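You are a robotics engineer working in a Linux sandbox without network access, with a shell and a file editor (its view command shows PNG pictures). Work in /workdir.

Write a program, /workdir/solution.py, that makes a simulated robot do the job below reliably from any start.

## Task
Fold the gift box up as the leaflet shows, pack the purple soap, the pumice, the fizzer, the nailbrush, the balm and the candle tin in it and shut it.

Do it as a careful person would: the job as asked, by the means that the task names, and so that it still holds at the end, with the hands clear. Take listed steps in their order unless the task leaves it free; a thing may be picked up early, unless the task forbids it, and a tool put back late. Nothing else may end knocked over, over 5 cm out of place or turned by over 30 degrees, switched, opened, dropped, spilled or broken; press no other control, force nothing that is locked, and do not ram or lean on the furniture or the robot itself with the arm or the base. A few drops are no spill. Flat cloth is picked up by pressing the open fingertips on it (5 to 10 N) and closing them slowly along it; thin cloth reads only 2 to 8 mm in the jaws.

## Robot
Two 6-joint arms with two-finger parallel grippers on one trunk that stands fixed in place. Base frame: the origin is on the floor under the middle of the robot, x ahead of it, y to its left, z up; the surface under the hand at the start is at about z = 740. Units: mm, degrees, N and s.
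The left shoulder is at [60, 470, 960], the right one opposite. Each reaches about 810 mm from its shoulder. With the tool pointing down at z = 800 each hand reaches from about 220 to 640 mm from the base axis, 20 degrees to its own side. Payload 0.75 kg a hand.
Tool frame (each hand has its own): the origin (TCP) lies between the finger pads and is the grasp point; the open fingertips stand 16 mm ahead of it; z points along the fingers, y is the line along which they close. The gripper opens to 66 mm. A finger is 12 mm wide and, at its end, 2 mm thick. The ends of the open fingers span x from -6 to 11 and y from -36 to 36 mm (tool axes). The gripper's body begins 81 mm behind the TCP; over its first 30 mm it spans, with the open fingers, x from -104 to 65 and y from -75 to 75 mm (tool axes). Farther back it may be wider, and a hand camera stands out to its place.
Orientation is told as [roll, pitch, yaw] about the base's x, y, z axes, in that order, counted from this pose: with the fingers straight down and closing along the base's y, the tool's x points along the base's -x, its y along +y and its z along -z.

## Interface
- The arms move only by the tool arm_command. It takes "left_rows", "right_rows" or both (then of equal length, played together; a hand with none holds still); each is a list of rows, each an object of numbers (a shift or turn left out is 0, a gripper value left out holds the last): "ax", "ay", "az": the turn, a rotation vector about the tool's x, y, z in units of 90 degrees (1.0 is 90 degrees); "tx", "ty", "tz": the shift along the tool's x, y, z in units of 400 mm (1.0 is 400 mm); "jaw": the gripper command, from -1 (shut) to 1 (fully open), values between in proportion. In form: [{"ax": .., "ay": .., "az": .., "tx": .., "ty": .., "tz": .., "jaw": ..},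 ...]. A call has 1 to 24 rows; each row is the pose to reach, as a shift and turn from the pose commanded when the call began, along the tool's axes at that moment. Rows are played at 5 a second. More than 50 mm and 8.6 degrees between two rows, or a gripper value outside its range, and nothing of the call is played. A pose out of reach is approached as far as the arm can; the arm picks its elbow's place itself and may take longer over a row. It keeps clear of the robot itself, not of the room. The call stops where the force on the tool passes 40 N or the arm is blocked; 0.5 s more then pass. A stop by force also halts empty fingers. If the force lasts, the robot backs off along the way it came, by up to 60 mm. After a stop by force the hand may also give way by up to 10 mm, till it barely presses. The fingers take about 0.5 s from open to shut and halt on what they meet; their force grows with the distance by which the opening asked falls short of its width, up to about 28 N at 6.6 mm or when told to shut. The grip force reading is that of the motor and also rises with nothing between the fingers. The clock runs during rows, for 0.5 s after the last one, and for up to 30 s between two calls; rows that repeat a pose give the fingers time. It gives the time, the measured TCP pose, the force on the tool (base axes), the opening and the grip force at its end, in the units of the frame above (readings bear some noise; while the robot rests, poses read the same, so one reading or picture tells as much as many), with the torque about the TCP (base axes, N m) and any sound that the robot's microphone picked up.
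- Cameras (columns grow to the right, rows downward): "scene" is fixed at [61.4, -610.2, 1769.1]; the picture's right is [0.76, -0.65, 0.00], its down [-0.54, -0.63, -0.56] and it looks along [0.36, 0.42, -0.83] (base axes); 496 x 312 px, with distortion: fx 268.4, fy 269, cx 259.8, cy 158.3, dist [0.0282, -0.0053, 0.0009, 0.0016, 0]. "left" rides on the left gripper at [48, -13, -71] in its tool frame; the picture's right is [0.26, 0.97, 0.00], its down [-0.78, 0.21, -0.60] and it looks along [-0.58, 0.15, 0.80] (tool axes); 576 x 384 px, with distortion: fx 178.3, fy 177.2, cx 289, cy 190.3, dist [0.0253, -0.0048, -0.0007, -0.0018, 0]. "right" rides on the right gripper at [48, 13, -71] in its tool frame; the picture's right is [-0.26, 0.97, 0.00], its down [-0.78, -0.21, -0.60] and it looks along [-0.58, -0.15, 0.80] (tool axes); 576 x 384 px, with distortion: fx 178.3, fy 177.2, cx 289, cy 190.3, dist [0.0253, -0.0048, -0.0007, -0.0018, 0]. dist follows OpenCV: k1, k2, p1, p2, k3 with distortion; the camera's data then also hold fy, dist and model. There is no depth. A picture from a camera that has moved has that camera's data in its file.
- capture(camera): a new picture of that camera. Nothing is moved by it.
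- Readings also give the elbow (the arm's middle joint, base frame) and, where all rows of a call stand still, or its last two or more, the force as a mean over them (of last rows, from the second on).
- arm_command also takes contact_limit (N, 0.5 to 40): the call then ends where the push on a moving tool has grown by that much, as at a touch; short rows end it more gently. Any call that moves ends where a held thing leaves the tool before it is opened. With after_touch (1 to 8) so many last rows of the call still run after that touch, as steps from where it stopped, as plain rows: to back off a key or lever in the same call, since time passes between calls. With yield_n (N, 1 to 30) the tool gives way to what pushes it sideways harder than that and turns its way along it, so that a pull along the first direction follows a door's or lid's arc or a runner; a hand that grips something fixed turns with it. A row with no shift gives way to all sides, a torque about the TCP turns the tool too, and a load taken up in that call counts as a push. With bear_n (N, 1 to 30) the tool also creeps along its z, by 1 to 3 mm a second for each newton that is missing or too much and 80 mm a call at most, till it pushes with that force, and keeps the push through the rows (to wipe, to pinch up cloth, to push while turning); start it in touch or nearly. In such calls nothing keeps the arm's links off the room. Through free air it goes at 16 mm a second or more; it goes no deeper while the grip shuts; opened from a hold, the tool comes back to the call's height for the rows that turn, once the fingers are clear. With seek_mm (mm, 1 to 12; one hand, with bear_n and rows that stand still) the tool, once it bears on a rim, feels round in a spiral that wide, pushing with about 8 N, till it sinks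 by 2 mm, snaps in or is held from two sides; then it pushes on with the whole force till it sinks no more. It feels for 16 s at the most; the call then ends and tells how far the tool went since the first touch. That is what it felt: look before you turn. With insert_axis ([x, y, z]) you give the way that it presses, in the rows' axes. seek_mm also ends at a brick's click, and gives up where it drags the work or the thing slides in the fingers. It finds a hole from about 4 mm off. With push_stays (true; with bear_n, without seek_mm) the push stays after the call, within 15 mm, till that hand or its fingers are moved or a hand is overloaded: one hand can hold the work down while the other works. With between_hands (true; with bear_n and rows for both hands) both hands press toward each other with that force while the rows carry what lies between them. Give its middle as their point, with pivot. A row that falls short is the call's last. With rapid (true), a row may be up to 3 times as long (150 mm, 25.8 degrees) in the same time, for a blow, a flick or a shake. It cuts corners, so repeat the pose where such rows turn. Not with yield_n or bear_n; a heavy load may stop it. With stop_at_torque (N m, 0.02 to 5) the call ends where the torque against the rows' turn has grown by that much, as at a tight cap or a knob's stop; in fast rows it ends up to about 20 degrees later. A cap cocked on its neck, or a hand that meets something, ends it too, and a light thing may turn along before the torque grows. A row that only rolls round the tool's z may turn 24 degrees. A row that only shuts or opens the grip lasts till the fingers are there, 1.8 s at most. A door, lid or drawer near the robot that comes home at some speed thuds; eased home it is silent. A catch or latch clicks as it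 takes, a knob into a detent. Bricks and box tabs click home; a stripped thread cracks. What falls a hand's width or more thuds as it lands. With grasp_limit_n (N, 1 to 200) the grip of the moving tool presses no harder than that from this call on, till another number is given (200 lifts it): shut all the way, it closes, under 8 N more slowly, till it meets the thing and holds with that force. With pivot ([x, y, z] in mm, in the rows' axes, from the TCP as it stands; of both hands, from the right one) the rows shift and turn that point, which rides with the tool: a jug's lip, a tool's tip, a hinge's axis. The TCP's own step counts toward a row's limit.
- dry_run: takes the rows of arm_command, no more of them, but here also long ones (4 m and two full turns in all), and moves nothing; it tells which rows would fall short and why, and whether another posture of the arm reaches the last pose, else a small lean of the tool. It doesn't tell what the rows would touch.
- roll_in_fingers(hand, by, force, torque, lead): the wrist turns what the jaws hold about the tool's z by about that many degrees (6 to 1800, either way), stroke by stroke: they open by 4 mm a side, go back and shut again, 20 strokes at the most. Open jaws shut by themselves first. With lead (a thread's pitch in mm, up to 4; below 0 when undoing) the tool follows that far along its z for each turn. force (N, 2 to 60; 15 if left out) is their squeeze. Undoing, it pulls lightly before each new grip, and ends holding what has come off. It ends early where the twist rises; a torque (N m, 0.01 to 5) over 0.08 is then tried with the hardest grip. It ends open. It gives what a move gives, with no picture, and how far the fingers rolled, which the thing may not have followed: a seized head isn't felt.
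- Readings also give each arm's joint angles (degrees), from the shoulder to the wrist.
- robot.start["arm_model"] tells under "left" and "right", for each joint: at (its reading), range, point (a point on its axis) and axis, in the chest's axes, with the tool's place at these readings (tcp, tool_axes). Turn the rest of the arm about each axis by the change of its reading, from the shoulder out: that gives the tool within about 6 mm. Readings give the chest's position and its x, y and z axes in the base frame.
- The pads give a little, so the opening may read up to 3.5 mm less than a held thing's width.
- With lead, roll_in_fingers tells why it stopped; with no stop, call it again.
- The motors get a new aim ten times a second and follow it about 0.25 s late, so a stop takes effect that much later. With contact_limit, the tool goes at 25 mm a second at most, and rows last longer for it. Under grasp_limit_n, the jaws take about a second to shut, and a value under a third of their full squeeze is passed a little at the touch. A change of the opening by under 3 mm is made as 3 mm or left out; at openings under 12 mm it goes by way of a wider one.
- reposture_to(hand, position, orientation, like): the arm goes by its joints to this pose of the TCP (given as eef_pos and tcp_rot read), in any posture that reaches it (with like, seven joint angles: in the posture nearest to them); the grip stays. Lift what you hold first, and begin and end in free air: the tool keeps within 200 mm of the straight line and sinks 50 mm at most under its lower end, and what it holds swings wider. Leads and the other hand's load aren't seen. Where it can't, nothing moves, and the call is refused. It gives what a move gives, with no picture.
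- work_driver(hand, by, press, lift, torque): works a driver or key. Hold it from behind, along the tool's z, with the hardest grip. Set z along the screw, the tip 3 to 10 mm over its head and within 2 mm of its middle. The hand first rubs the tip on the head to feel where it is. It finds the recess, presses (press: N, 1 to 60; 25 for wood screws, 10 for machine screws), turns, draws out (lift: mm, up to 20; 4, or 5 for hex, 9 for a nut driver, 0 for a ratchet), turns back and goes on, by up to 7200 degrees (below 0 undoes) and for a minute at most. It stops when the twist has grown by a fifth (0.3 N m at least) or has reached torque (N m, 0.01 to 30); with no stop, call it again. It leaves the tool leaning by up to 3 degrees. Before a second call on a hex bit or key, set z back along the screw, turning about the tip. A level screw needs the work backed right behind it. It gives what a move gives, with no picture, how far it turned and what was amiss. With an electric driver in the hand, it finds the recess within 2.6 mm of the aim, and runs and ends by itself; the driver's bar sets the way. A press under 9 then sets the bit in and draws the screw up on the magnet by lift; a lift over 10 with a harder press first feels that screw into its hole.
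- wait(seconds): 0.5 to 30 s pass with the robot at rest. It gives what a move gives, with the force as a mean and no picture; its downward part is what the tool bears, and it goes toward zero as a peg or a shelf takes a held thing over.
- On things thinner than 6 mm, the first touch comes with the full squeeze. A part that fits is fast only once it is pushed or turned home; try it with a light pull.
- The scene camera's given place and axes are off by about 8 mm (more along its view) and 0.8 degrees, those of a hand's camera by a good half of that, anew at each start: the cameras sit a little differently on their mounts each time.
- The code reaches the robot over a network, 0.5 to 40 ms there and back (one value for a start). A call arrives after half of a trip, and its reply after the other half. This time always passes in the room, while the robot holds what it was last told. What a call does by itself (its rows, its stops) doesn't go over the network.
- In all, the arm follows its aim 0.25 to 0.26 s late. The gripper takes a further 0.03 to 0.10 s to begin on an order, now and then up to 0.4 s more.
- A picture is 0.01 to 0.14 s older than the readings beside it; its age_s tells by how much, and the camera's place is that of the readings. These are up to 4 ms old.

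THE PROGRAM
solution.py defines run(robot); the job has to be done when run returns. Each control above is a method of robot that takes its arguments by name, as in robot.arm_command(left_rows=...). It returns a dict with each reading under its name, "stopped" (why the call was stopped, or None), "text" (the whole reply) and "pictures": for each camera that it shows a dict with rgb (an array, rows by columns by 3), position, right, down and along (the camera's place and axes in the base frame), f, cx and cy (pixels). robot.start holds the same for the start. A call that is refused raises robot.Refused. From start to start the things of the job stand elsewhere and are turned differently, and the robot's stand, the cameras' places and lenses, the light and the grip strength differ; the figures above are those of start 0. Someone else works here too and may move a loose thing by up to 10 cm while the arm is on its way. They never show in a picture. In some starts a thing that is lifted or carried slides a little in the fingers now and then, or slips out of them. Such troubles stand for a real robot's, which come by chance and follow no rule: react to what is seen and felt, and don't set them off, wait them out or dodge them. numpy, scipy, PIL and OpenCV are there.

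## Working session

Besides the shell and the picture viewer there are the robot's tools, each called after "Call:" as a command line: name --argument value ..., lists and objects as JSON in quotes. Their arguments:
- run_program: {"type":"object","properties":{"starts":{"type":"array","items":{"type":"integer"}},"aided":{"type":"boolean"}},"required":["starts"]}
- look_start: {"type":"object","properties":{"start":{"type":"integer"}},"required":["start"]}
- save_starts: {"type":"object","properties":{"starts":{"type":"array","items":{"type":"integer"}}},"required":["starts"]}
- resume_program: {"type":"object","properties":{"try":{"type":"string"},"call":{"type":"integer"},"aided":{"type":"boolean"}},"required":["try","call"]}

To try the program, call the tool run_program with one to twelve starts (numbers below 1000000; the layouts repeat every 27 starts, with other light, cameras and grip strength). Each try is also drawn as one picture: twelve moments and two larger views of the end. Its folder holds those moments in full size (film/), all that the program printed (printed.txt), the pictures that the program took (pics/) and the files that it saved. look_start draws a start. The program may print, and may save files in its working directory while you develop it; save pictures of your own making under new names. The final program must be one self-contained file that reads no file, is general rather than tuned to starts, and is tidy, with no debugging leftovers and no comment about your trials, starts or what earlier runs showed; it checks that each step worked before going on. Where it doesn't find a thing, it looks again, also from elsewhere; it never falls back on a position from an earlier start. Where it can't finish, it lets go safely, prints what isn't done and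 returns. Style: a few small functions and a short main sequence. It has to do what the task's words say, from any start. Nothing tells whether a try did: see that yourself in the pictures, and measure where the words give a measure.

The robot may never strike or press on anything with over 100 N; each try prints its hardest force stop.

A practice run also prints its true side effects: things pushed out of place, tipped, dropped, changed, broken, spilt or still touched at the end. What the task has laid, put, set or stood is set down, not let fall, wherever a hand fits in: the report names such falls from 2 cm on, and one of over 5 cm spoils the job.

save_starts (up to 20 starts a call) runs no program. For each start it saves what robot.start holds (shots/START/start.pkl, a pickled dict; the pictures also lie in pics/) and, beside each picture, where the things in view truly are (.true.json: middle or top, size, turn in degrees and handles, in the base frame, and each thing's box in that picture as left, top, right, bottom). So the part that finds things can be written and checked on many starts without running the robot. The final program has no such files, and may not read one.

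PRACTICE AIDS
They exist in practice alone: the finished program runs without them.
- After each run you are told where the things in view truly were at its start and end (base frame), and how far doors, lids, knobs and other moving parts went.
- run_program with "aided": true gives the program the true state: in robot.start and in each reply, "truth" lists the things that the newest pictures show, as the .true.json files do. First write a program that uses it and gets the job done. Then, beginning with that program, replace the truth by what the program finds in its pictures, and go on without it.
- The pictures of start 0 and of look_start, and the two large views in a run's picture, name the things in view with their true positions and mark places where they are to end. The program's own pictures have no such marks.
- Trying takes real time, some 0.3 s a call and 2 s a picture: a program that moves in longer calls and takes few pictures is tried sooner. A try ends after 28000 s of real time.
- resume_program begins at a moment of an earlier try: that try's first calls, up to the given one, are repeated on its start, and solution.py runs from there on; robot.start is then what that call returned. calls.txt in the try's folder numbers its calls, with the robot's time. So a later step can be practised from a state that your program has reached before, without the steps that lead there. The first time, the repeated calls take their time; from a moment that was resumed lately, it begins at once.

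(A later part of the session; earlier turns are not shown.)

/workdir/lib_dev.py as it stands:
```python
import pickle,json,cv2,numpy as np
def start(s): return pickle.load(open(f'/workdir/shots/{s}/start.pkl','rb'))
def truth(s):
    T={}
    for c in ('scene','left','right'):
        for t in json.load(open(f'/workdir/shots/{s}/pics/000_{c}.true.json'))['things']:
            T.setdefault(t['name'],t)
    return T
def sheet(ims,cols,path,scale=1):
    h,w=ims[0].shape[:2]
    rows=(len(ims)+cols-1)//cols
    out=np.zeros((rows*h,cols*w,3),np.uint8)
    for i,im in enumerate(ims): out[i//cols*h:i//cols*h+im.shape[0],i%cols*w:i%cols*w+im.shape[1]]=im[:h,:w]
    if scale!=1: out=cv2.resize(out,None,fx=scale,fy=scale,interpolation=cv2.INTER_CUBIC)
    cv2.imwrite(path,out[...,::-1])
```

```bash
cd /workdir; cat src/c_box.py src/d_sight.py
```

```text
# ---------------------------------------------------------------- the box

# Box frame: x across the blank, y toward the lid, z up; the origin is under the middle of the floor.
# A panel has a parent, the middle of its crease, the heading away from that crease, and its outline when flat.
CARD = 3.0


def both_halves(half):
    return half + [(-x, y) for x, y in half[::-1]]


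PANELS = {
    "floor": (None, (0, 0), 0, both_halves([(86.5, -91.5), (86.5, 91.5)])),
    "front": ("floor", (0, -91.5), -90, both_halves([(89, -142.5), (86.5, -91.5)])),
    "rim": ("front", (0, -142.5), -90, both_halves([(84.6, -149.4), (84.6, -142.5)])),
    "inner": ("rim", (0, -149.4), -90, both_halves(
        [(31, -199.3), (32, -202.3), (65, -202.3), (66, -199.3), (83, -199.3), (84.6, -149.4)])),
    "back": ("floor", (0, 91.5), 90, both_halves([(86.5, 91.5), (88, 142.5)])),
    "lid": ("back", (0, 142.5), 90, both_halves([(82, 142.5), (82, 315.6)])),
    "flap": ("lid", (0, 315.6), 90, both_halves([(77, 315.6), (66, 358)])),
}
for mark, s in (("+", 1), ("-", -1)):
    WING = [(82, 148.5), (100, 155.5), (110, 167), (118, 180), (124.5, 195), (124.5, 293), (82, 310)]
    EAR = [(90, 88.3), (135.7, 88.3), (135.7, 128), (127, 146.3), (90, 146.3)]
    PANELS["side" + mark] = ("floor", (86.5 * s, 0), 90 - 90 * s,
                             [(x * s, y) for x, y in [(86.5, -88.3), (137.7, -88.3), (137.7, 88.3), (86.5, 88.3)]])
    PANELS["wing" + mark] = ("lid", (82 * s, 245), 90 - 90 * s, [(x * s, y) for x, y in WING])
    PANELS["back ear" + mark] = ("side" + mark, (113 * s, 88.3), 90, [(x * s, y) for x, y in EAR])
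    PANELS["front ear" + mark] = ("side" + mark, (113 * s, -88.3), -90, [(x * s, -y) for x, y in EAR])


def flat_crease(name):
    """A frame on the crease of the flat blank, with x away from the crease."""
    return pose(rz(PANELS[name][2]), (*PANELS[name][1], CARD / 2))


def reach_of(name):
    """How far the middle of a panel's edge is from its crease."""
    return tf(inv(flat_crease(name)), [(x, y, 0) for x, y in PANELS[name][3]])[:, 0].max() - 3 * (name == "inner")


class Box:
    """Where the box lies and how far each crease is bent."""

    def __init__(self, place):
        self.place = place
        self.angle = dict.fromkeys(PANELS, 0.0)

    def altered(self, angles=(), place=None):
        other = Box(self.place if place is None else place)
        other.angle = {**self.angle, **dict(angles)}
        return other

    def panel(self, name):
        """Carries a point of the flat blank to where it is now."""
        if name == "floor":
            return self.place
        return self.crease(name) @ pose(ry(-self.angle[name])) @ inv(flat_crease(name))

    def crease(self, name):
        return self.panel(PANELS[name][0]) @ flat_crease(name)

    def point(self, x, y, z):
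        return tf(self.place, (x, y, z))

    def yaw(self):
        return heading(self.place[:3, 0])


# ---------------------------------------------------------------- seeing

NAMES = list(PANELS)
HULLS = [ConvexHull(PANELS[name][3]).equations for name in NAMES]
HULLS = np.array([np.resize(hull, (max(map(len, HULLS)), 3)) for hull in HULLS])
FINGER_CORNERS = np.array([(8.4, 0.7, 16.2), (17.4, 21.6, -29.7), (-1.7, 0.3, 15.7), (-24.7, 6.5, -48.8)])
FINGER_HULL = np.array([*FINGER_CORNERS, (18, 5, -35), (22, 26, -35), (24, 27, -43), (18, 34, -56),
                        (18, 36, -70), (18, 5, -70), (-25, 6, -75)])


def lineage(name):
    return [name] + lineage(PANELS[name][0]) if name else []


def outline_points():
    """Points along the panels' outlines: the panel, the place, the way out of it, and whether the card is cut there."""
    rows = []
    for index, name in enumerate(NAMES):
        corners = np.array(PANELS[name][3], float)
        for a, b in zip(corners, np.roll(corners, 1, 0)):
            length, out = np.linalg.norm(b - a), unit(b - a)[::-1] * [1, -1]
            out *= np.sign(out @ (a - corners.mean(0)))
            for point in a + np.outer(np.arange(3, length - 2, 5), unit(b - a)):
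                joined = (HULLS @ [*(point + out), 1] < 0).all(1)
                rows.append([index, *point, 0, *out, 0, not np.delete(joined, index).any()])
    rows = np.array(rows)
    return rows[:, 0].astype(int), rows[:, 1:4], rows[:, 4:7], rows[:, 7] > 0


OUTLINE = outline_points()
CARRIES = np.array([[hinge in lineage(name) for hinge in NAMES[1:]] for name in NAMES])


def crossings(frames, eye, points):
    """How far from the eye toward each point the first card lies, as a share of the way; infinite if there is none."""
    start = np.einsum("nji,nj->ni", frames[:, :3, :3], eye - frames[:, :3, 3])[:, None]
    ways = (points - eye) @ frames[:, :3, :3]
    share = (CARD / 2 - start[..., 2]) / (ways[..., 2] + 1e-9)
    spots = start + share[..., None] * ways
    spots[..., 2] = 1
    return np.where((spots @ HULLS.transpose(0, 2, 1) < 0).all(2) & (share > 0), share, np.inf).min(0)


def sample(image, pixels):
    maps = np.float32(pixels).reshape(len(pixels), -1, 2)
    return cv2.remap(image, maps, None, cv2.INTER_LINEAR, borderMode=cv2.BORDER_REPLICATE).reshape(*pixels.shape[:-1], *image.shape[2:])


class Picture:
    """A hand camera's picture, with the joint angles that belong to it."""

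    def __init__(self, rig, side):
        self.shot = rig.robot.capture(camera=side)["pictures"][side]
        self.arm = arm = rig.arms[side]
        self.q, self.width = ik(side, camera_pose(self.shot) @ inv(arm.seat)), arm.width
        self.rgb = cv2.GaussianBlur(np.float32(self.shot["rgb"]), (0, 0), 0.7)
        red, green, blue = cv2.split(self.rgb)
        self.pink = np.clip((red + blue - 2 * green) / (green + 60), -0.05, 0.5)
        self.linear_pink = (red + blue - 2 * green) / 200
        self.dark = -np.minimum(red, 130) / 200
        self.clear = np.pad(np.ones(np.subtract(red.shape, 6), np.float32), 3)
        for points in self.fingers(FINGER_HULL):
            self.blank_out(points, 9)
        other = rig.arms[OTHER[side]]
        hand, elbow = tf(other.now(), hand_points(other.width)), chain(other.side, other.q)[1][2]
        forearm = np.concatenate([end + solid(-30, 30, -30, 30, -30, 30) for end in (elbow, tf(other.now(), (0, 0, -HAND)))])
        for points in (*np.split(hand, [len(GRIPPER_BODY), len(GRIPPER_BODY) + len(FINGER)]), forearm):
            self.blank_out(points, 13)

    def camera(self):
        return self.arm.true_pose(self.q) @ self.arm.mount @ self.arm.seat

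    def fingers(self, points):
        return [tf(self.arm.true_pose(self.q), (points + [0, self.width / 2, 0]) * [1, s, 1]) for s in (1, -1)]

    def project(self, points):
        """Pixels; whatever is far outside the view or behind it comes to lie just outside the picture."""
        local, shot = tf(inv(self.camera()), points), self.shot
        x, y = np.moveaxis(local[..., :2], -1, 0) / np.maximum(local[..., 2], np.hypot(local[..., 0], local[..., 1]) / 2.4)
        (k1, k2, p1, p2, _), r = shot["dist"], x * x + y * y
        gain = 1 + k1 * r + k2 * r * r
        return np.stack([shot["cx"] + shot["f"] * (x * gain + 2 * p1 * x * y + p2 * (r + 2 * x * x)),
                         shot["cy"] + shot["fy"] * (y * gain + 2 * p2 * x * y + p1 * (r + 2 * y * y))], -1)

    def blank_out(self, points, margin):
        ahead = points[tf(inv(self.camera()), points)[:, 2] > 5]
        if len(ahead) > 2:
            hull = cv2.convexHull(np.int32(self.project(ahead)))
            cv2.fillConvexPoly(self.clear, hull, 0)
            cv2.polylines(self.clear, [hull], True, 0, margin)

    def box_edges(self, box):
        """Where pink should end: points, the way along the edge, a step off the pink, weights, and the panels."""
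        index, flat, out, cut = OUTLINE
        frames, eye = np.array([box.panel(name) for name in NAMES]), self.camera()[:3, 3]
        R = frames[index, :3, :3]
        middle, out = np.einsum("nij,nj->ni", R, flat + [0, 0, CARD / 2]) + frames[index, :3, 3], np.einsum("nij,nj->ni", R, out)
        keep = (sample(self.clear, self.project(middle)) > 0.9) & (middle[:, 0] > 200)
        index, cut, middle, out, normal = index[keep], cut[keep], middle[keep], out[keep], R[keep, :, 2]
        sight, tangent = unit(eye - middle), np.cross(normal, out)
        facing, banded = (sight * normal).sum(1), (sight * out).sum(1)
        face = normal * np.sign(facing)[:, None] * CARD / 2
        off = unit(np.cross(tangent, sight))
        off *= np.sign((off * out).sum(1))[:, None]
        distance = np.linalg.norm(eye - middle, axis=1)
        near, far, behind = np.split(crossings(frames, eye, np.concatenate([middle + face, middle - face, middle + 5 * off])), 3)
        seen, alone = near > 1 - 2 / distance, np.isinf(behind)
        band = cut & seen & ~alone & (behind > 1 + 6 / distance) & (banded * CARD * self.shot["f"] > 1.2 * distance)
        first, second = seen & (abs(facing) > 0.08) & (alone | band), band & (far > 1 - 6 / distance)
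        weight = np.where(cut, 1, 0.4) * np.clip(self.shot["f"] / distance * np.sqrt(1 - (sight * tangent).sum(1) ** 2), 0, 1)
        return [np.concatenate([a[first], b[second]]) for a, b in (
            (middle + face, middle - face), (tangent, tangent), (off, -off), (weight, weight), (index, index))]

    def finger_edges(self):
        """Where the dark fingers should end, in the same form."""
        rows = []
        for a, b, c, d in self.fingers(FINGER_CORNERS):
            for start, end, inside, count in ((a, b, d, 12), (c, d, b, 14), (a, c, d, 3)):
                tangent = unit(end - start)
                off = start - inside - tangent * (tangent @ (start - inside))
                rows += [(start + (end - start) * f, tangent, unit(off), 1, -1) for f in np.linspace(0.15, 0.75, count)]
        return [np.array(column) for column in zip(*rows)]


def step_in(image, pixels, normals, reach):
    """How far along each normal the picture drops most steeply, and by how much."""
    steps = np.arange(-reach - 1.5, reach + 1.6, 0.5)
    profile = sample(image, pixels[:, None] + normals[:, None] * steps[:, None])
    drop, steps = profile[:, :-4] - profile[:, 4:], steps[2:-2]
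    best = (drop * (1 - 0.4 * (steps / reach) ** 2))[:, 1:-1].argmax(1) + 1
    a, b, c = (drop[np.arange(len(best)), best + k] for k in (-1, 0, 1))
    return steps[best] + np.clip(0.25 * (a - c) / np.minimum(a - 2 * b + c, -1e-6), -0.5, 0.5), b


class Belief:
    """A Kalman filter over all that pictures tell: each arm's errors, the box's place and its creases.

    An arm has 24 numbers: joint offsets, their change with weight, their scatter from posture to posture, the camera's seat.
    """

    ARM, PLACE, ANGLES = {"left": 0, "right": 24}, 48, 51
    ARM_DOUBT = np.array([1.5, 1, 1, 2.5, 1.5, 2.5, 0.01, 0.1, 0.2, 0.4, 0.5, 0.01,
                          0.12, 0.1, 0.15, 0.3, 0.25, 0.3, 4, 3, 4.5, 0.45, 0.45, 0.45])

    def __init__(self, rig, box):
        self.rig, self.box = rig, box
        self.x = np.zeros(self.ANGLES + len(NAMES) - 1)
        self.cover = np.diag(np.r_[self.ARM_DOUBT, self.ARM_DOUBT, 25, 25, 5, np.full(len(NAMES) - 1, 0.1)] ** 2)
        self.random = np.random.default_rng(0)

    def apply(self, x):
        self.x = x
        for side, arm in self.rig.arms.items():
            offset, flex, scatter, mount = x[self.ARM[side]:][:24].reshape(4, 6)
            arm.offset, arm.flex = offset + scatter, FLEX + flex
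            arm.mount = twist(np.r_[mount[:3] + arm.seat[:3, 3], mount[3:]]) @ pose(p=-arm.seat[:3, 3])
        self.box.place = on_table(*x[self.PLACE:self.ANGLES])
        self.box.angle.update(zip(NAMES[1:], x[self.ANGLES:]))

    def loosen(self, side, drift, creases):
        """Take over what the box is now thought to be like, with fresh doubt about what may have moved."""
        x, scatter = self.x.copy(), self.ARM[side] + np.arange(12, 18)
        x[self.PLACE:] = [*self.box.place[:2, 3], self.box.yaw(), *(self.box.angle[name] for name in NAMES[1:])]
        x[scatter] = self.cover[scatter] = self.cover[:, scatter] = 0
        doubt = np.zeros(len(x))
        doubt[scatter], doubt[self.PLACE:self.ANGLES] = self.ARM_DOUBT[12:18], drift * np.array([1, 1, 0.3])
        doubt[self.ANGLES:] = [creases.get(name, 0.4 * (drift > 0 and self.box.angle[name] > 5)) for name in NAMES[1:]]
        self.cover = self.cover + np.diag(doubt ** 2)
        self.apply(x)

    def linearise(self, picture, points, tangent, off, weight, panel):
        """The edges' pixels and normals, and how the pixels move with each number of the state."""
        def turn(point, axis):
            return np.radians(np.concatenate([np.cross(point, axis), axis], -1))

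        arm, eye, screws = picture.arm, picture.camera()[:3, 3], np.zeros((len(self.x), 6))
        tool, pivots, axes = chain(arm.side, picture.q + arm.offset)
        joints, first, tool_axes = turn(pivots, axes), self.ARM[arm.side], tool[:3, :3].T
        screws[first:first + 24] = -np.concatenate([joints, joints * gravity(arm.side, picture.q)[:, None], joints,
                                                    np.c_[tool_axes, np.zeros((3, 3))], turn(eye, tool_axes)])
        creases = np.array([self.box.crease(name) for name in NAMES[1:]])
        screws[self.PLACE:] = [*np.eye(6)[:2], turn(self.box.place[:3, 3], [0, 0, 1]), *turn(creases[:, :3, 3], -creases[:, :3, 1])]
        moves = np.c_[np.ones((len(points), self.ANGLES)), CARRIES[panel]]
        moves[panel < 0] = np.isin(np.arange(len(self.x)), first + np.arange(18, 24))
        pixels, *shifted = picture.project(points + np.r_[[ZERO], 0.1 * np.eye(3)][:, None])
        slope = np.moveaxis(shifted - pixels, 0, 2) * 10
        normals = unit(np.einsum("nij,nj->ni", slope, tangent))[:, ::-1] * [1, -1]
        normals *= np.sign(np.einsum("ni,nij,nj->n", normals, slope, off))[:, None]
        return pixels, normals, np.concatenate([slope, np.cross(points[:, None], slope)], 2) @ screws.T * moves[:, None]

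    def scatter(self, picture, image, edges):
        """Try many states out of what is thought possible, ever closer round the best, and go to the best of all."""
        pixels, normals, slope = self.linearise(picture, *edges)
        root, best = np.linalg.cholesky(self.cover), np.zeros((1, len(self.x)))
        for spread, gap in ((1.3, 14), (0.5, 8), (0.25, 4), (0.1, 2)):
            tried = np.r_[best, np.resize(best, (600, len(self.x))) + spread * self.random.normal(size=(600, len(self.x))) @ root.T]
            moved = pixels + (tried @ slope.reshape(-1, len(self.x)).T).reshape(len(tried), -1, 2)
            contrast = np.clip(sample(image, moved - gap * normals) - sample(image, moved + gap * normals), -0.25, 0.25)
            best = tried[np.argsort(-contrast @ edges[3])[:12]]
        self.apply(self.x + best[0])

    def settle(self, picture, images, find_edges, prior):
        """Draw the model's edges onto those in the picture; gives the length found and missed, and the new precision."""
        base = np.linalg.inv(self.cover)
        for reach in (9, 5, 3, 2):
            edges = find_edges()
            if len(edges[0]) < 8:
                return 0, 1, base
            pixels, normals, slope = self.linearise(picture, *edges)
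            shift, drop = step_in(images[reach < 4], pixels, normals, reach)
            J, change = np.einsum("ni,nik->nk", normals, slope), np.zeros(len(self.x))
            for scale in (0.8, 0.5, 0.35):
                miss = shift - J @ change
                weight = edges[3] * (drop > 0.07) / (1 + (miss / (scale * reach)) ** 2) ** 2 / (1 + reach / 6) ** 2
                precision = base + J.T @ (J * weight[:, None])
                change = np.linalg.solve(precision, J.T @ (weight * shift) - base @ (self.x - prior))
            self.apply(self.x + change)
        found = edges[3] @ ((drop > 0.07) & (abs(miss) < 1.2))
        return found, edges[3].sum() - found, precision

    def fit(self, picture, guesses=({},), fingers=False):
        """Take a picture in, starting from each of some guesses at the creases; tells whether the box showed as modelled."""
        images = [picture.dark] * 2 if fingers else [picture.pink, picture.linear_pink]
        find_edges = picture.finger_edges if fingers else lambda: picture.box_edges(self.box)
        prior, results = self.x, []
        for guess in guesses:
            start = prior.copy()
            start[self.ANGLES:] = [guess.get(name, angle) for name, angle in zip(NAMES[1:], prior[self.ANGLES:])]
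            for search in (False, True):
                self.apply(start)
                edges = find_edges()
                if search and len(edges[0]) > 8:
                    self.scatter(picture, images[0], edges)
                found, missed, precision = self.settle(picture, images, find_edges, start)
                surprise = (self.x - start) @ np.linalg.solve(self.cover, self.x - start)
                results.append((found - missed - surprise / 2, found, missed, self.x, precision))
                if missed < 0.1 * found:
                    break
        _, found, missed, x, precision = max(results, key=lambda r: r[0])
        self.last = [(round(r[0]), round(r[1]), round(r[2])) for r in results]
        good = found > max(15, 2 * missed)
        self.apply(x if good else prior)
        if good:
            self.cover = np.linalg.inv((precision + precision.T) / 2)
        return good


GRID = np.stack(np.meshgrid(np.arange(-100, 1000, 5.0), np.arange(-700, 700, 5.0), [TABLE], indexing="ij"), -1)[:, :, 0]


def find_blank(pictures):
    """The best two places for the flat blank on a plan of the pink seen, one for either end first."""
    plan = np.zeros(GRID.shape[:2], np.float32)
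    for picture in pictures:
        pixels = picture.project(GRID)
        pink, clear = sample(picture.pink, pixels), sample(picture.clear, pixels)
        plan += clear * np.clip((pink - np.percentile(pink[clear > 0.9], 10) - 0.2) * 10, -1, 1)
    plan, scores = np.clip(plan, -1, 1), []
    for yaw in range(0, 360, 4):
        stencil = np.zeros((161, 161), np.float32)
        for name in NAMES:
            cv2.fillPoly(stencil, [np.int32(80.5 + np.array(PANELS[name][3]) @ rz(yaw)[:2, :2].T / 5)[:, ::-1]], 1)
        fits = cv2.filter2D(plan, -1, stencil, borderType=cv2.BORDER_CONSTANT)
        scores.append((fits.max(), yaw, GRID[np.unravel_index(fits.argmax(), fits.shape)]))
    first = max(scores, key=lambda s: s[0])
    second = max((s for s in scores if abs(wrapped(s[1] - first[1])) > 90), key=lambda s: s[0])
    return [on_table(*spot[:2], yaw) for _, yaw, spot in (first, second)]
```

```bash
cd /workdir; cat src/e_fold.py
```

```text
# ---------------------------------------------------------------- folding

TILTS, FLIPS = (-24, -12, 0, 12, 24), (1, -1)


def on_arc(radius, angle, behind=CARD / 2):
    """In a crease's frame, a point just behind a panel that stands at this angle."""
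    return ry(-angle) @ [radius, 0, -behind]


def across(box, name, point, along, lean, tilt, flip, tip, skew=0):
    """The pose of a hand set across a crease, with a fingertip at a point of the crease's frame."""
    crease = box.crease(name)
    return tool_at(tf(crease, np.add(point, [0, along, 0])), straddling(heading(-crease[:3, 0]) + skew, lean, tilt, flip), tip)


def pinching(box, name, radius, along, tilt, flip, lead=0):
    """The pose of a hand that holds a panel by its faces; untilted, the fingers point at the crease."""
    F = box.crease(name) @ pose(ry(-box.angle[name]))
    R = F[:3, :3] @ ry(-lead) @ np.array([[0, 0, -1], [-1, 0, 0], [0, 1, 0]]) @ ry(tilt) @ rz(90 - 90 * flip)
    return tool_at(tf(F, (radius, along, 0)), R)


def lever(rig, box, name, alongs):
    """Prise a flat panel off the table: one finger stands in its crease, the other lifts its edge."""
    width, trim = reach_of(name), 0

    def grip(lean, way):
        return across(box, name, (-6, 0, 0), way[0], lean + trim, *way[1:], fingertip(-way[2], width + 6))

    side, way = choose(rig, lambda side: [
        ([grip(lean, way) for lean in (-3, 24, 48)], 0.4 * abs(way[1]) + 0.05 * abs(way[0]), OPEN, -10, way)
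        for way in itertools.product(alongs, TILTS, FLIPS)])
    arm, tip = rig.arms[side], fingertip(-way[2], width + 6)
    rig.travel(jaw={side: OPEN}, **{side: raised(grip(0, way), 120)})
    rig.follow(side, [raised(grip(0, way), 50)], 25)
    for attempt in range(7):
        look(rig, box, side)
        print("   ", name, "set %.1f" % box.angle[name], trim)
        if box.angle[name] > 9:
            return
        level = rig.land(side, grip(-3.5, way), tip, 19, min(OPEN, width + 14))
        outward, before = box.crease(name)[:3, 0], arm.now()
        rig.follow(side, [(raised(grip(a, way), level), down(19)) for a in np.linspace(-3, -1, 5)], 12, tip, width - 14, 13)
        lean = 0
        while lean < 48 and arm.width > width - 8:
            rig.follow(side, [(raised(grip(a, way), level), down(19) - 5 * outward) for a in lean + np.linspace(0, 12, 8)], 12, tip)
            lean += 12
        drift = (tf(arm.now(), fingertip()) - tf(before, fingertip())) @ outward
        note(name, "lean", lean, "w", arm.width, "drift %.1f" % drift)
        rig.follow(side, [raised(grip(lean - 8, way), level + 3), raised(grip(0, way), 50)], 12, tip, OPEN, 200)
        trim += 1.5 * np.sign(drift) * (lean <= 12)
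    raise Trouble("the %s would not come up" % name)


def fold_ways(box, name, alongs):
    """Ways to take a prised-up panel: where along it, the hand's tilt, which finger is behind, how deep."""
    depth = np.clip(reach_of(name) * np.sin(np.radians(box.angle[name])), 0, 22)
    return list(itertools.product(alongs, TILTS, FLIPS, [depth]))


def gripping(box, name, angle, way):
    """The upright hand that shuts on a panel at this angle, with the outer finger behind its edge."""
    width, (along, tilt, flip, depth) = reach_of(name), way
    gap = min(depth / np.tan(np.radians(angle)), width * np.cos(np.radians(angle)))
    return across(box, name, on_arc(width, angle, 0) - [0, 0, depth], along, 0, tilt, flip, fingertip(flip, gap + CARD))


def gape(box, name):
    return OPEN if box.angle[name] < 65 else 34


def astride(box, name, way):
    """The upright, open hand with a panel between its fingers."""
    point = on_arc(reach_of(name), box.angle[name], 0) + [12, 0, -way[3]]
    return across(box, name, point, way[0], 0, *way[1:3], fingertip(way[2], gape(box, name)))


def leaning(box, name, lean, way, front=0):
    """The hand that holds a panel by its faces and leans it over, with the front wall raised so far."""
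    point = on_arc(reach_of(name) - way[3], 90 + lean - np.clip(lean, 0, 6) - front, 0)
    return across(box.altered({"front": front}) if front else box, name, point, way[0], lean, *way[1:3], fingertip())


def stand_up(rig, box, side, name, way):
    """Shut the fingers on a prised-up panel while rising, so that it stands up between them."""
    angle, tip, level = box.angle[name], fingertip(-way[2], OPEN), 0
    if angle < 25:
        level = rig.land(side, astride(box, name, way), tip, 0)
    else:
        rig.follow(side, [astride(box, name, way)])
    angles = np.degrees(np.arctan2(1, np.linspace(1 / np.tan(np.radians(angle)), 0, int(abs(90 - angle) / 8) + 3)))
    path = [raised(gripping(box, name, a, way), level + lift) for a, lift in zip(angles, np.linspace(1, 10, len(angles)))]
    rig.follow(side, path[:1] * 2 + path, tip=tip, jaw=[0], limit=22)
    rig.follow(side, path[-1:] * 2 + [raised(path[-1], -6)], limit=200)
    peek(rig, side); tell(rig, "rise", side, fingertip(), box.crease(name))
    return level


def ironing(box, name, angle, way):
    """The shut, leaning hand that rests on a panel's edge with the back of a finger."""
    return across(box, name, on_arc(reach_of(name), angle), way[0], 48, *way[1:3], np.array([3.4, -8 * way[2], 2]))


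def iron(rig, box, name, alongs, end, press):
    """Press a standing panel far over by its edge: the push is nearly straight down, so the box stays put."""
    side, way = choose(rig, lambda side: [
        ([ironing(box, name, a, way) for a in (box.angle[name], end)], 0.4 * abs(way[1]) + 0.1 * abs(way[0]), 0, -10, way)
        for way in itertools.product(alongs, TILTS, FLIPS)])
    rig.travel(jaw={side: 0}, **{side: raised(ironing(box, name, box.angle[name], way), 60)})
    rig.follow(side, [raised(ironing(box, name, box.angle[name], way), 25)], 25)
    look(rig, box, side)
    start, inward, tip = box.angle[name], -box.crease(name)[:3, 0], np.array([3.4, -8 * way[2], 2])
    rig.follow(side, [raised(ironing(box, name, start, way), 6), (ironing(box, name, start, way), down(5) + inward)] + [
        (ironing(box, name, a, way), down(np.interp(a, [105, 135], [17, press])) + inward * np.interp(a, [100, 130], [5, 0]))
        for a in np.linspace(start, end, 14)], 12, tip)
    rig.wait(3)
    peek(rig, side); tell(rig, "ironed", side, tip, box.crease(name))
    rig.follow(side, [ironing(box, name, a, way) for a in np.linspace(end, 90, 5)] + [raised(ironing(box, name, 90, way), 30)])
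    look(rig, box, side)
    tell(rig, "done")


def fold(rig, box, name, alongs):
    """Take a prised-up panel by its faces, lean it over and iron it down, so that it springs back to upright."""
    side, way = choose(rig, lambda side: [
        ([astride(box, name, way), leaning(box, name, 52, way)],
         0.4 * abs(way[1]) + 0.05 * abs(way[0]), OPEN, -20, way) for way in fold_ways(box, name, alongs)])
    rig.travel(jaw={side: gape(box, name)}, **{side: raised(astride(box, name, way), 110)})
    rig.follow(side, [raised(astride(box, name, way), 50)], 25)
    look(rig, box, side)
    level = stand_up(rig, box, side, name, way)
    rig.follow(side, [raised(leaning(box, name, a, way), level + 4 - a / 13) for a in np.linspace(0, 52, 6)])
    rig.wait(2)
    peek(rig, side); tell(rig, "leant", side, fingertip(), box.crease(name))
    rig.follow(side, [raised(leaning(box, name, a, way), level) for a in np.linspace(52, -5, 6)])
    rig.follow(side, [leaning(box, name, -5, way)] * 3 + [raised(leaning(box, name, -5, way), 55)], 25, jaw=[30])
    look(rig, box, side)
    tell(rig, "up")


def take_places(rig, box, options, spots, jaw, floor=50, press=20):
    """One hand comes to press the card down at one of the spots, the other over the start of its work."""
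    def holds(hand):
        return [([tool_at(box.point(*spot, CARD), R)], cost, 0, floor, (spot, R))
                for spot in spots for R, cost in natural_turns(hand, box.point(*spot, 0))]

    side, (start, way), (spot, R) = choose_pair(rig, options, holds)
    holder, hold = OTHER[side], tool_at(box.point(*spot, CARD / 2), R)
    lift = TABLE + 120 - min(tf(T, fingertip())[2] for T in (start, hold))
    rig.travel(jaw={side: jaw, holder: 0}, **{side: raised(start, lift), holder: raised(hold, lift)})
    rig.move(**{side: rig.arms[side].line([raised(start, 50)], 25), holder: rig.arms[holder].line([raised(hold, 50)], 25)})
    rig.land(holder, hold, fingertip(), press)
    look(rig, box, side)
    print("   ", side, way if not hasattr(way, "shape") else "", spot)
    return side, way


def let_go(rig, box, side):
    rig.follow(OTHER[side], [rig.arms[OTHER[side]].goal()])
    rig.rise()
    look(rig, box, side)
    tell(rig, "done")


def carry(rig, box, name, alongs, target):
    """Move the box along the table by one of its walls."""
    def grips(way):
        return [leaning(box.altered(place=between(box.place, target, f)), name, 0, way) for f in np.linspace(0, 1, 5)]

    side, way = choose(rig, lambda side: [
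        ([astride(box, name, way)] + grips(way)[::2], 0.4 * abs(way[1]) + 0.1 * abs(way[0]), 40, 50, way)
        for way in fold_ways(box, name, alongs)])
    rig.travel(jaw={side: gape(box, name)}, **{side: raised(astride(box, name, way), 110)})
    rig.follow(side, [raised(astride(box, name, way), 50)], 25)
    look(rig, box, side)
    level = stand_up(rig, box, side, name, way)
    path = [raised(T, level) for T in grips(way)]
    rig.follow(side, [raised(T, 2) for T in path] + path[-1:])
    box.place = target
    rig.follow(side, [raised(leaning(box, name, 0, way), level)] * 3, jaw=[gape(box, name)])
    rig.follow(side, [raised(rig.arms[side].goal(), 50)], 25)
    look(rig, box, side)
    tell(rig, "carried")


def fold_ear(rig, box, name, spots, end=152):
    """Pinch an ear from above and twist it round while the other hand keeps the blank from turning."""
    wall, up = PANELS[name][0], np.sign(box.crease(name)[2, 1])

    def grip(angle, flip, stand=87):
        return pinching(box.altered({name: angle, wall: stand}), name, 44, 6 * up, 90 * up, flip, 3 * (angle > box.angle[name]))

    def options(hand):
        paths = {flip: [grip(a, flip) for a in np.linspace(box.angle[name], end, 6)] for flip in FLIPS}
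        return [(poses, 0, 10, 60, (poses[0], flip)) for flip, poses in paths.items()]

    side, flip = take_places(rig, box, options, spots, 36, 60, 12)
    start = box.angle[name]
    rig.follow(side, [grip(start, flip, box.angle[wall])])
    rig.follow(side, [grip(start, flip, box.angle[wall])], jaw=0)
    for angles in np.split(np.linspace(start, end, 12), 2):
        rig.follow(side, [grip(a, flip) for a in angles])
        peek(rig, side)
        tell(rig, "ear", side, fingertip(), box.crease(name))
    rig.wait(4)
    rig.follow(side, [grip(a, flip) for a in np.linspace(end, 88, 6)])
    rig.follow(side, [grip(88, flip)], jaw=24)
    let_go(rig, box, side)


def scooping(box, angle, way):
    """The open hand, leaning outward, whose outer finger is behind the front wall."""
    radius, lean = np.interp(angle, [15, 45], [44, 38]), np.interp(angle, [15, 60], [-52, -60])
    return across(box, "front", on_arc(radius, angle, 2), 0, lean, *way[1:3], fingertip(way[2], OPEN))


def tucking(box, total, way):
    """The pose and the opening with one finger behind the front wall and one on the inner wall, rolled so far."""
    front, rim, radius, height = (np.interp(total, [140, 180, 230, 270], values) for values in (
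        [83, 80, 83, 90], [0, 6, 25, 80], [32, 33, 33, 33], [37, 34, 26, 20]))
    inner = on_arc(51, front, 0) + on_arc(6.9, front + rim, 0) + on_arc(radius, total, 2)
    outer = on_arc(height, front, 2)
    width = np.linalg.norm(inner - outer) - 1
    return across(box, "front", outer, 0, -heading((inner - outer)[::2] * [-1, 1]), *way[1:3], fingertip(way[2], width)), width


def lift_front(rig, box, side, way):
    level = stand_up(rig, box, side, "inner", way)
    rig.follow(side, [(raised(leaning(box, "inner", a, way), level), down(4)) for a in np.linspace(0, 34, 4)])
    rig.wait(3)
    peek(rig, side); tell(rig, "leant", side, fingertip(), box.crease("front"))
    rig.follow(side, [raised(leaning(box, "inner", 34 - a / 9, way, a), level) for a in np.linspace(0, 62, 8)], 6)
    rig.wait(2)
    peek(rig, side); tell(rig, "lifted", side, fingertip(), box.crease("front"))
    rig.follow(side, [raised(leaning(box, "inner", 5, way, 30), level)])
    rig.follow(side, [raised(leaning(box, "inner", 5, way, 30), level)] * 3, jaw=[OPEN])
    peek(rig, side); tell(rig, "let go", side, fingertip(), box.crease("front"))
    return level


def tuck_front(rig, box, side, way, level):
    crease = box.crease("front")[:3, :3]
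    for angles in np.split(np.linspace(12, 88, 12), 2):
        rig.follow(side, [(raised(scooping(box, a, way), level), crease @ on_arc(0, a, -4.5 * (a > 20))) for a in angles], 8)
        peek(rig, side); tell(rig, "scoop", side, fingertip(way[2], OPEN), box.crease("front"))
    force = crease @ [-3, 0, -2]
    rig.follow(side, [(raised(tucking(box, 140, way)[0], level), force)] * 4, jaw=[OPEN, tucking(box, 140, way)[1]])
    for totals in np.split(np.linspace(144, 270, 20), 5):
        poses, widths = zip(*[tucking(box, t, way) for t in totals])
        force = crease @ [-np.interp(totals[-1], [190, 270], [2, 6]), 0, -3]
        rig.follow(side, [(raised(T, level), force) for T in poses], 5, jaw=[rig.arms[side].jaw, *widths])
        peek(rig, side); tell(rig, "tuck %.0f" % totals[-1], side, fingertip(), box.crease("front"))
    rig.follow(side, [(raised(poses[-1], level), force)] * 6, jaw=[0])
    peek(rig, side); tell(rig, "squeezed", side, fingertip(), box.crease("front"))
    rig.follow(side, [(raised(poses[-1], level - 4), force + down(12))], 2)
    peek(rig, side); tell(rig, "pressed", side, fingertip(), box.crease("front"))
    rig.follow(side, [raised(poses[-1], level)] * 3, jaw=[30])


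def roll_front(rig, box):
    """Raise the front wall by the inner wall, then tuck that down behind the ears until its tabs click in."""
    side, way = take_places(rig, box, lambda hand: [
        ([leaning(box, "inner", 34, way), leaning(box, "inner", 27, way, 62), scooping(box, 25, way), tucking(box, 268, way)[0]],
         0.4 * abs(way[1]), 30, 10, (astride(box, "inner", way), way))
        for way in fold_ways(box, "inner", [0])], [(0, 35), (0, 55)], OPEN)
    level = lift_front(rig, box, side, way)
    rig.robot.keep["loc"] = side, way, level
    rig.robot.mark("lifted")
    tuck_front(rig, box, side, way, level)
    let_go(rig, box, side)


def shutting(box, total, way):
    """The shut hand behind the lid, when back wall and lid together are folded so far."""
    swing, roll = way
    back = min(total, 90)
    along, under, lean = (np.interp(total, [17, 50, 90, 180], values) for values in (
        [302, 293, 282, 272], [16, 6, 3, 2], [60, 62, 48, 22]))
    point = tf(box.altered({"back": back, "lid": total - back}).panel("lid"), (0, along, -under))
    return tool_at(point, rz(box.yaw() - 90 + swing) @ ry(-lean) @ DOWN @ rz(roll))


def shutting_ways(box, totals):
    return [([shutting(box, a, way) for a in totals], 0.2 * abs(way[0]), 0, 8, way)
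            for way in itertools.product((-30, 0, 30), range(0, 360, 90))]


def raise_back(rig, box):
    """Lift the lid by one of its wings, then push it upright from behind, which folds the back wall up."""
    def grip(angle, way):
        name, tilt, flip = way
        back = np.sign(box.crease(name)[:3, 1] @ box.place[:3, 1])
        return pinching(box.altered({"back": angle, "lid": 0}), name, 24, -28 * back, tilt * back, flip)

    side, way = take_places(rig, box, lambda hand: [
        ([grip(a, way) for a in (0, 30, 60)], 0, 30, 10, (grip(0, way), way))
        for way in itertools.product(("wing+", "wing-"), (20, 32, 44), FLIPS)], [(0, -10), (-30, -10), (30, -10)], 30, 62, 16)
    rig.follow(side, [grip(0, way)])
    rig.follow(side, [grip(0, way)], jaw=0)
    rig.follow(side, [grip(a, way) for a in np.linspace(0, 60, 8)], 15)
    rig.wait(2)
    peek(rig, side); tell(rig, "back", side, fingertip(), box.place)
    rig.follow(side, [grip(a, way) for a in np.linspace(60, 32, 4)], 15)
    rig.follow(side, [grip(32, way)] * 2 + [grip(32, way) @ pose(p=(0, 0, -110))], 25, jaw=[30])
    look(rig, box, side)
    tell(rig, "let go")
    push_back(rig, box, side)


def push_back(rig, box, side):
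    start = box.angle["back"]
    way = ranked(rig, side, shutting_ways(box, (start, 60, 94)))[0][4]
    behind = pose(p=45 * box.place[:3, 1]) @ shutting(box, start, way)
    rig.move(jaw={side: 0}, **{side: rig.arms[side].swing([rig.arms[side].solve(raised(behind, 130))])})
    rig.follow(side, [behind], 30)
    rig.follow(side, [shutting(box, a, way) for a in np.linspace(start, 94, 8)], 15)
    rig.wait(3)
    peek(rig, OTHER[side]); tell(rig, "pushed", side, fingertip(), box.place)
    rig.follow(side, [shutting(box, a, way) for a in np.linspace(94, 38, 5)] + [pose(p=45 * box.place[:3, 1]) @ shutting(box, 38, way)], 20)
    let_go(rig, box, side)


def fronting(box, way, y, z):
    """The shut hand that points at the box from in front of it."""
    return across(box, "front", (-91.5 - y, 0, z - CARD / 2), way[0], -55, *way[1:3], fingertip())


def shut_lid(rig, box):
    start = box.angle["back"] + box.angle["lid"]
    side, way, guide = choose_pair(
        rig, lambda hand: shutting_ways(box, (start, 90, 135, 168)),
        lambda hand: [([fronting(box, way, -84, 55), fronting(box, way, -72, 64)], 0.3 * abs(way[1]), 0, 15, way)
                      for way in itertools.product([0], TILTS, FLIPS)])
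    helper = OTHER[side]
    print(side, way, guide)
    rig.travel(jaw={side: 0, helper: 0}, **{side: pose(p=50 * box.place[:3, 1]) @ shutting(box, start, way),
                                            helper: fronting(box, guide, -84, 105)})
    rig.follow(helper, [fronting(box, guide, -84, 63), (fronting(box, guide, -84, 55), down(12))])
    rig.follow(side, [shutting(box, a, way) for a in np.linspace(start, 140, 10)], 18)
    peek(rig, helper); tell(rig, "140", side, fingertip(), box.place)
    rig.follow(helper, [fronting(box, guide, -84, 58), fronting(box, guide, -108, 80)])
    rig.follow(side, [shutting(box, a, way) for a in (150, 161)])
    peek(rig, helper); tell(rig, "161", side, fingertip(), box.place)
    rig.follow(helper, [fronting(box, guide, -66, 82)], 6)
    peek(rig, helper); tell(rig, "push", helper, fingertip(), box.place)
    rig.move(**{side: rig.arms[side].line([shutting(box, 173, way)], 4), helper: rig.arms[helper].line([fronting(box, guide, -66, 65)], 2)})
    peek(rig, helper); tell(rig, "171", helper, fingertip(), box.place)
    rig.robot.keep["loc"] = side, way, guide
    rig.robot.mark("nearly")
    rig.follow(helper, [fronting(box, guide, -125, 75)])
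    for force in (0, 4, 12, 18):
        rig.follow(side, [(shutting(box, 180, way), down(force))], 5)
        peek(rig, helper); tell(rig, "press", side, fingertip(), box.place)
    rig.robot.mark("pressed")
    for hold in (1, 30):
        rig.follow(side, [(shutting(box, 180, way), down(12))], 5)
        rig.wait(hold)
        for h in (15, 30):
            rig.follow(side, [raised(shutting(box, 180, way), h)], 8)
            peek(rig, helper); tell(rig, "free", side, fingertip(), box.place)
    rig.follow(side, [shutting(box, a, way) for a in np.linspace(170, 90, 6)], 18)
    peek(rig, helper); tell(rig, "open", side, fingertip(), box.place)
```

```bash
cd /workdir; cat dev.py fake.py see.py solution.py vw.py
```

```text
"""dev harness: loads src/*.py into one namespace, logs, gives truth"""
import glob,pickle,sys,time,copy,traceback
import numpy as np
np.set_printoptions(precision=1,suppress=True,linewidth=190)
def note(*a): print('    .',*a)
for f in sorted(glob.glob('/workdir/src/*.py')): exec(compile(open(f).read(),f,'exec'))
TRUE={'front wall':'front','wall top':'rim','inner wall':'inner','back wall':'back','lid':'lid','lid flap':'flap'}
for a,m in (('left','-'),('right','+')):
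    TRUE.update({a+' side':'side'+m,a+' lid wing':'wing'+m,a+' back ear':'back ear'+m,a+' front ear':'front ear'+m})
class Spy:
    """wraps robot: counts calls, keeps truth, states and pictures"""
    def __init__(s,robot):
        s._r=robot;s.start=robot.start;s.Refused=getattr(robot,'Refused',Exception);s.n=0;s.states={};s.log=[];s.things={};s.ang={};s.fresh=set();s.keep={};s.trace=[];s.clock=0;s.take(robot.start)
    def take(s,r):
        if 'clock' in r: s.clock=r['clock']
        if r.get('truth'):
            s.fresh=set()
            for t in r['truth']:
                n=t['name'].replace('gift box ','');s.things[n]=t
                if n in TRUE: s.ang[TRUE[n]]=t["now"];s.fresh.add(TRUE[n])
        for l in r.get('text','').split('\n'):
            if any(w in l.lower() for w in ('sound','heard','click','microph','thud')): print('    !',s.n,l[:150])
    def __getattr__(s,name):
        def call(**kw):
            s.states[s.n]=s.dump()
            r=getattr(s._r,name)(**kw);s.n+=1;s.take(r)
            if 'clock' in r: s.trace.append((s.n,name,[k[:-5] for k in kw if k.endswith('_rows')],s.states[s.n-1],{k:v for k,v in r.items() if k not in('pictures','truth')},dict(s.ang),s.things.get('gift box')))
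            if name=='capture':
                rig=s.keep['rig'];c=kw['camera']
                s.log.append(dict(cam=c,pic=r['pictures'][c],call=s.n,tag='',read={k:v for k,v in rig.reply.items() if k not in('pictures','truth')},truth=r.get('truth'),ang=dict(s.ang),fresh=set(s.fresh),things=dict(s.things),state=s.states[s.n-1]))
            return r
        return call
    def dump(s): return pickle.dumps({k:({a:dict(x.__dict__) for a,x in v.arms.items()} if k=='rig' else getattr(v,'__dict__',v)) for k,v in s.keep.items()})
    def mark(s,tag):
        s.states[tag]=(s.n,s.dump(),dict(s.ang))
        print('== MARK',tag,'call',s.n,'t=%.0f'%s.clock)
    def resume(s,run,tag):
        st=pickle.load(open('/workdir/runs/%s/states.pkl'%run,'rb'))
        if isinstance(tag,int):
            tr=pickle.load(open('/workdir/runs/%s/trace.pkl'%run,'rb'));t=[t for t in tr if t[0]<=tag][-1];st[tag]=(tag,t[3],t[5])
        s.n,b,ang=st[tag];s.ang={**ang,**s.ang};d=pickle.loads(b)
        s.states={k:v for k,v in st.items() if isinstance(k,str) and v[0]<=s.n}
        for a,x in d.pop('rig').items(): s.keep['rig'].arms[a].__dict__.update({'adrift':False,**x})
        for k,v in d.items():
            if hasattr(s.keep.get(k),'__dict__'): s.keep[k].__dict__.update(v)
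            else: s.keep[k]=v
    def save(s):
        pickle.dump({k:v for k,v in s.states.items() if isinstance(k,str)},open('states.pkl','wb'));pickle.dump(s.log,open('log.pkl','wb'));pickle.dump(s.trace,open('trace.pkl','wb'))
def calib0(rig):
    L,R=rig.arms['left'],rig.arms['right']
    L.offset=np.array([.2,.2,-.6,-.6,-.1,-2]);L.flex=np.array([0,0,.2,-.3,-.2,0]);R.offset=np.array([-1.5,-.1,-.9,4.2,-.4,-1.8]);R.flex=np.array([0,0,.5,-.3,.1,0])
def true_box(rig,box):
    s=rig.robot
    if 'gift box' in s.things: b=s.things['gift box'];box.place=on_table(*b['centre'][:2],b['yaw'])
    box.angle.update(s.ang)
def load(arm,tip): return np.linalg.lstsq(arm.compliance(arm.q,tip),arm.aim+arm.bias-arm.q,rcond=None)[0]
def tell(rig,tag,side=None,tip=None,frame=None):
    s=rig.robot;b=s.things.get('gift box',{})
    o='%d %s %s %s%s '%(s.n,tag,b.get('centre',[0,0])[:2],b.get('yaw'),' tilt%s'%b['tilt'] if b.get('tilt') else '')+' '.join('%s=%.0f'%(k.replace('front ear','fe').replace('back ear','be').replace('side','s'),v) for k,v in s.ang.items() if abs(v)>.6 and k in s.fresh)
    if side:
        a=rig.arms[side];F=frame if frame is not None else np.eye(4)
        o+=' | p%s e%s L%s F%.0f w%.1f'%(tf(inv(F)@a.now(),tip).round(0),F[:3,:3].T@(tf(a.now(),tip)-tf(a.goal(),tip)),F[:3,:3].T@load(a,tip),np.linalg.norm(rig.reply[side+'_ft_force']),a.width)
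    print(o)
def peek(rig,side): rig.robot.capture(camera=side)
def look(rig,box,side): peek(rig,side);true_box(rig,box)
def begin(robot,resume=None):
    s=Spy(robot);rig=Rig(s);box=Box(np.eye(4));s.keep.update(rig=rig,box=box);calib0(rig)
    if resume: s.resume(*resume);rig.read(s.start)
    if not resume: true_box(rig,box)
    return s,rig,box
def session(body,resume=None):
    def run(robot):
        s,rig,box=begin(robot,resume)
        try: body(s,rig,box)
        except Exception: print(traceback.format_exc()[-500:])
        s.save()
    return run
"""offline run of solution.py on a robot that goes where it is told"""
import os,sys;os.makedirs('/tmp/fk',exist_ok=True);os.chdir('/tmp/fk');sys.path.insert(0,'/workdir')
from lib_dev import start,truth
src=open('/workdir/solution.py').read();exec(src)
class Fake:
    class Refused(Exception): pass
    def __init__(s,n):
        s.start=dict(start(n));s.start['truth']=list(truth(n).values());s.T={k:pose(Rotation.from_euler('xyz',s.start[k+'_tcp_rot'],degrees=True).as_matrix()@DOWN,s.start[k+'_eef_pos']) for k in SIGN};s.w={k:66 for k in SIGN};s.t=0;s.n=0
    def rep(s):
        r=dict(clock=s.t,stopped=None,text='',pictures=s.start['pictures'])
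        for k,T in s.T.items(): r.update({k+'_eef_pos':T[:3,3],k+'_tcp_rot':Rotation.from_matrix(T[:3,:3]@DOWN).as_euler('xyz',degrees=True),k+'_joint angles':np.insert(ik(k,T),2,0),k+'_width':s.w[k],k+'_finger_force':0,k+'_ft_force':ZERO})
        return r
    def arm_command(s,**kw):
        s.n+=1;T0=dict(s.T);n=max(len(kw.get(k+'_rows',[])) for k in SIGN);s.t+=n*.2+.5
        for i in range(n):
            for k in SIGN:
                if k+'_rows' not in kw: continue
                r=kw[k+'_rows'][i];T=T0[k]@twist(np.array([r[a] for a in('tx','ty','tz','ax','ay','az')])*np.repeat([400,90],3));d=untwist(inv(s.T[k])@T)
                if np.linalg.norm(d[:3])>50 or np.linalg.norm(d[3:])>8.6: print('LONG ROW',s.n,i,k,d)
                s.T[k]=T;s.w[k]=(r['jaw']+1)*33
                P=tf(T,hand_points(s.w[k]))
                if np.maximum(P[:,0]-178,P[:,2]-835).min()<0: print('ROBOT',s.n,i,k)
                if np.minimum(P[:,0]-670,250-abs(P[:,1])).max()>0: print('LEAFLET',s.n,i,k)
            g=cKDTree(tf(s.T['left'],hand_points(s.w['left']))).query(tf(s.T['right'],hand_points(s.w['right'])))[0].min()
            if g<18: print('GAP',s.n,i,round(g))
        return s.rep()
    def reposture_to(s,hand,position,orientation,like): s.n+=1;s.t+=1;s.T[hand]=pose(Rotation.from_euler('xyz',orientation,degrees=True).as_matrix()@DOWN,position);return s.rep()
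    def wait(s,seconds): s.t+=seconds;s.n+=1;return s.rep()
    def capture(s,camera): s.n+=1;return s.rep()
def tell(*a,**k): pass
def true_box(rig,box):
    b=rig.robot.things["gift box"]
    if box.place[2,3]==0: box.place=on_table(*b["centre"][:2],b["yaw"])
_begin=begin
def begin(robot,resume=None):
    s,rig,box=_begin(robot,resume)
    for k,a in rig.arms.items(): robot.T[k]=a.told;robot.w[k]=a.jaw
    return s,rig,box
_lever,_fold,_look=lever,fold,look
def lever(rig,box,name,*a):
    global look
    n=[0]
    def look(rig,box,side):
        n[0]+=1
        if n[0]>1: box.angle[name]=20
    _lever(rig,box,name,*a);look=_look
def fold(rig,box,name,*a): _fold(rig,box,name,*a);box.angle[name]=77
_iron=iron
def iron(rig,box,name,*a): _iron(rig,box,name,*a);box.angle[name]=88
_rb=raise_back
def raise_back(rig,box): box.angle['back']=32;_rb(rig,box);box.angle['back']=52
_pb=push_back
def push_back(rig,box,side): box.angle['back']=17;_pb(rig,box,side);box.angle['back']=44
_carry=carry
def carry(rig,box,name,*a): _carry(rig,box,name,*a);box.angle[name]=max(46,box.angle[name])
t0=time.time();f=Fake(int(sys.argv[1]) if len(sys.argv)>1 else 0);run(f);print('robot time',f.t,'cpu',time.time()-t0)
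"""offline perception harness"""
exec(open('/workdir/dev.py').read())
from lib_dev import sheet
NAMES=list(PANELS)
class Replay:
    def __init__(s,e): s.e=e
    def capture(s,camera): return dict(pictures={camera:s.e['pic']})
def offline_rig(L):
    rig=Rig.__new__(Rig);rig.arms={k:Arm(k) for k in SIGN}
    for k,a in rig.arms.items():
        c=[]
        for e in L:
            if e['cam']==k: rig.read(e['read']);c.append(untwist(inv(a.measured)@camera_pose(e['pic'])))
        a.seat=twist(np.median(c,0)) if c else np.eye(4)
    return rig
def pic_of(rig,e):
    rig.read(e['read']);rig.robot=Replay(e);return Picture(rig,e['cam'])
def draw(p,box,text='',fingers=False):
    im=p.shot['rgb'].copy();im[p.clear<.5]=im[p.clear<.5]//2+np.uint8([0,30,0]);im=cv2.resize(im,None,fx=2,fy=2,interpolation=cv2.INTER_CUBIC)
    for E in [p.box_edges(box)]+[p.finger_edges()]*fingers:
        if len(E[0]):
            for q in p.project(E[0]): cv2.circle(im,tuple(np.int32(q*2+1)),2,(0,255,255),-1)
    im=cv2.rotate(im,cv2.ROTATE_180);cv2.putText(im,text,(5,30),0,1,(255,255,0),2);return im
def truth_place(e):
    b=e['things']['gift box'];return on_table(*b['centre'][:2],b['yaw'])
exec(open('/workdir/dev.py').read())
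def viewing(side,target,tilt,swing,roll,distance):
    s=-SIGN[side];p=np.array([target[0],target[1]*s,TABLE])
    R=rz(heading(p-shoulder(side))+swing*s)@ry(-tilt)@DOWN@rz(roll*s)
    return pose(R,p-distance*R[:,2])
VIEWS=[((370,400),0,0,0,230),((600,350),25,0,10,240),((400,70),25,-20,60,230),((400,120),5,0,-40,170),((420,170),25,50,10,170),((400,170),10,0,130,170)]
def body(s,rig,box):
  for a in rig.arms.values(): a.offset*=0;a.flex=np.array([0,0,.3,-.3,-.2,0])
  for side in SIGN: peek(rig,side)
  rig.travel()
  for v in VIEWS:
    rig.move(**{side:arm.swing([arm.solve(viewing(side,*v))]) for side,arm in rig.arms.items()})
    rig.wait(.5)
    for side in SIGN: peek(rig,side)
  print(time.time())
print(time.time())
run=session(body)
import sys,glob
from lib_dev import *
run=sorted(glob.glob('runs/*'))[-1] if sys.argv[1]=='-' else glob.glob('runs/%s*'%sys.argv[1])[0]
L=pickle.load(open(run+'/log.pkl','rb'));ix=eval(sys.argv[2]) if len(sys.argv)>2 and sys.argv[2]!='-' else range(len(L));ims=[]
for i in ix:
    e=L[i];im=e['pic']['rgb'];im=cv2.rotate(im,cv2.ROTATE_180) if e['cam']!='scene' else cv2.resize(im,(576,384))
    im=(255*(im/255.)**.8).astype(np.uint8);cv2.putText(im,'%d %s c%d %s'%(i%len(L),e['cam'],e['call'],e['tag']),(5,378),0,.6,(255,255,0),1);ims.append(im)
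sheet(ims,int(sys.argv[3]) if len(sys.argv)>3 else 3,'v/a.png',float(sys.argv[4]) if len(sys.argv)>4 else 0.85)
```

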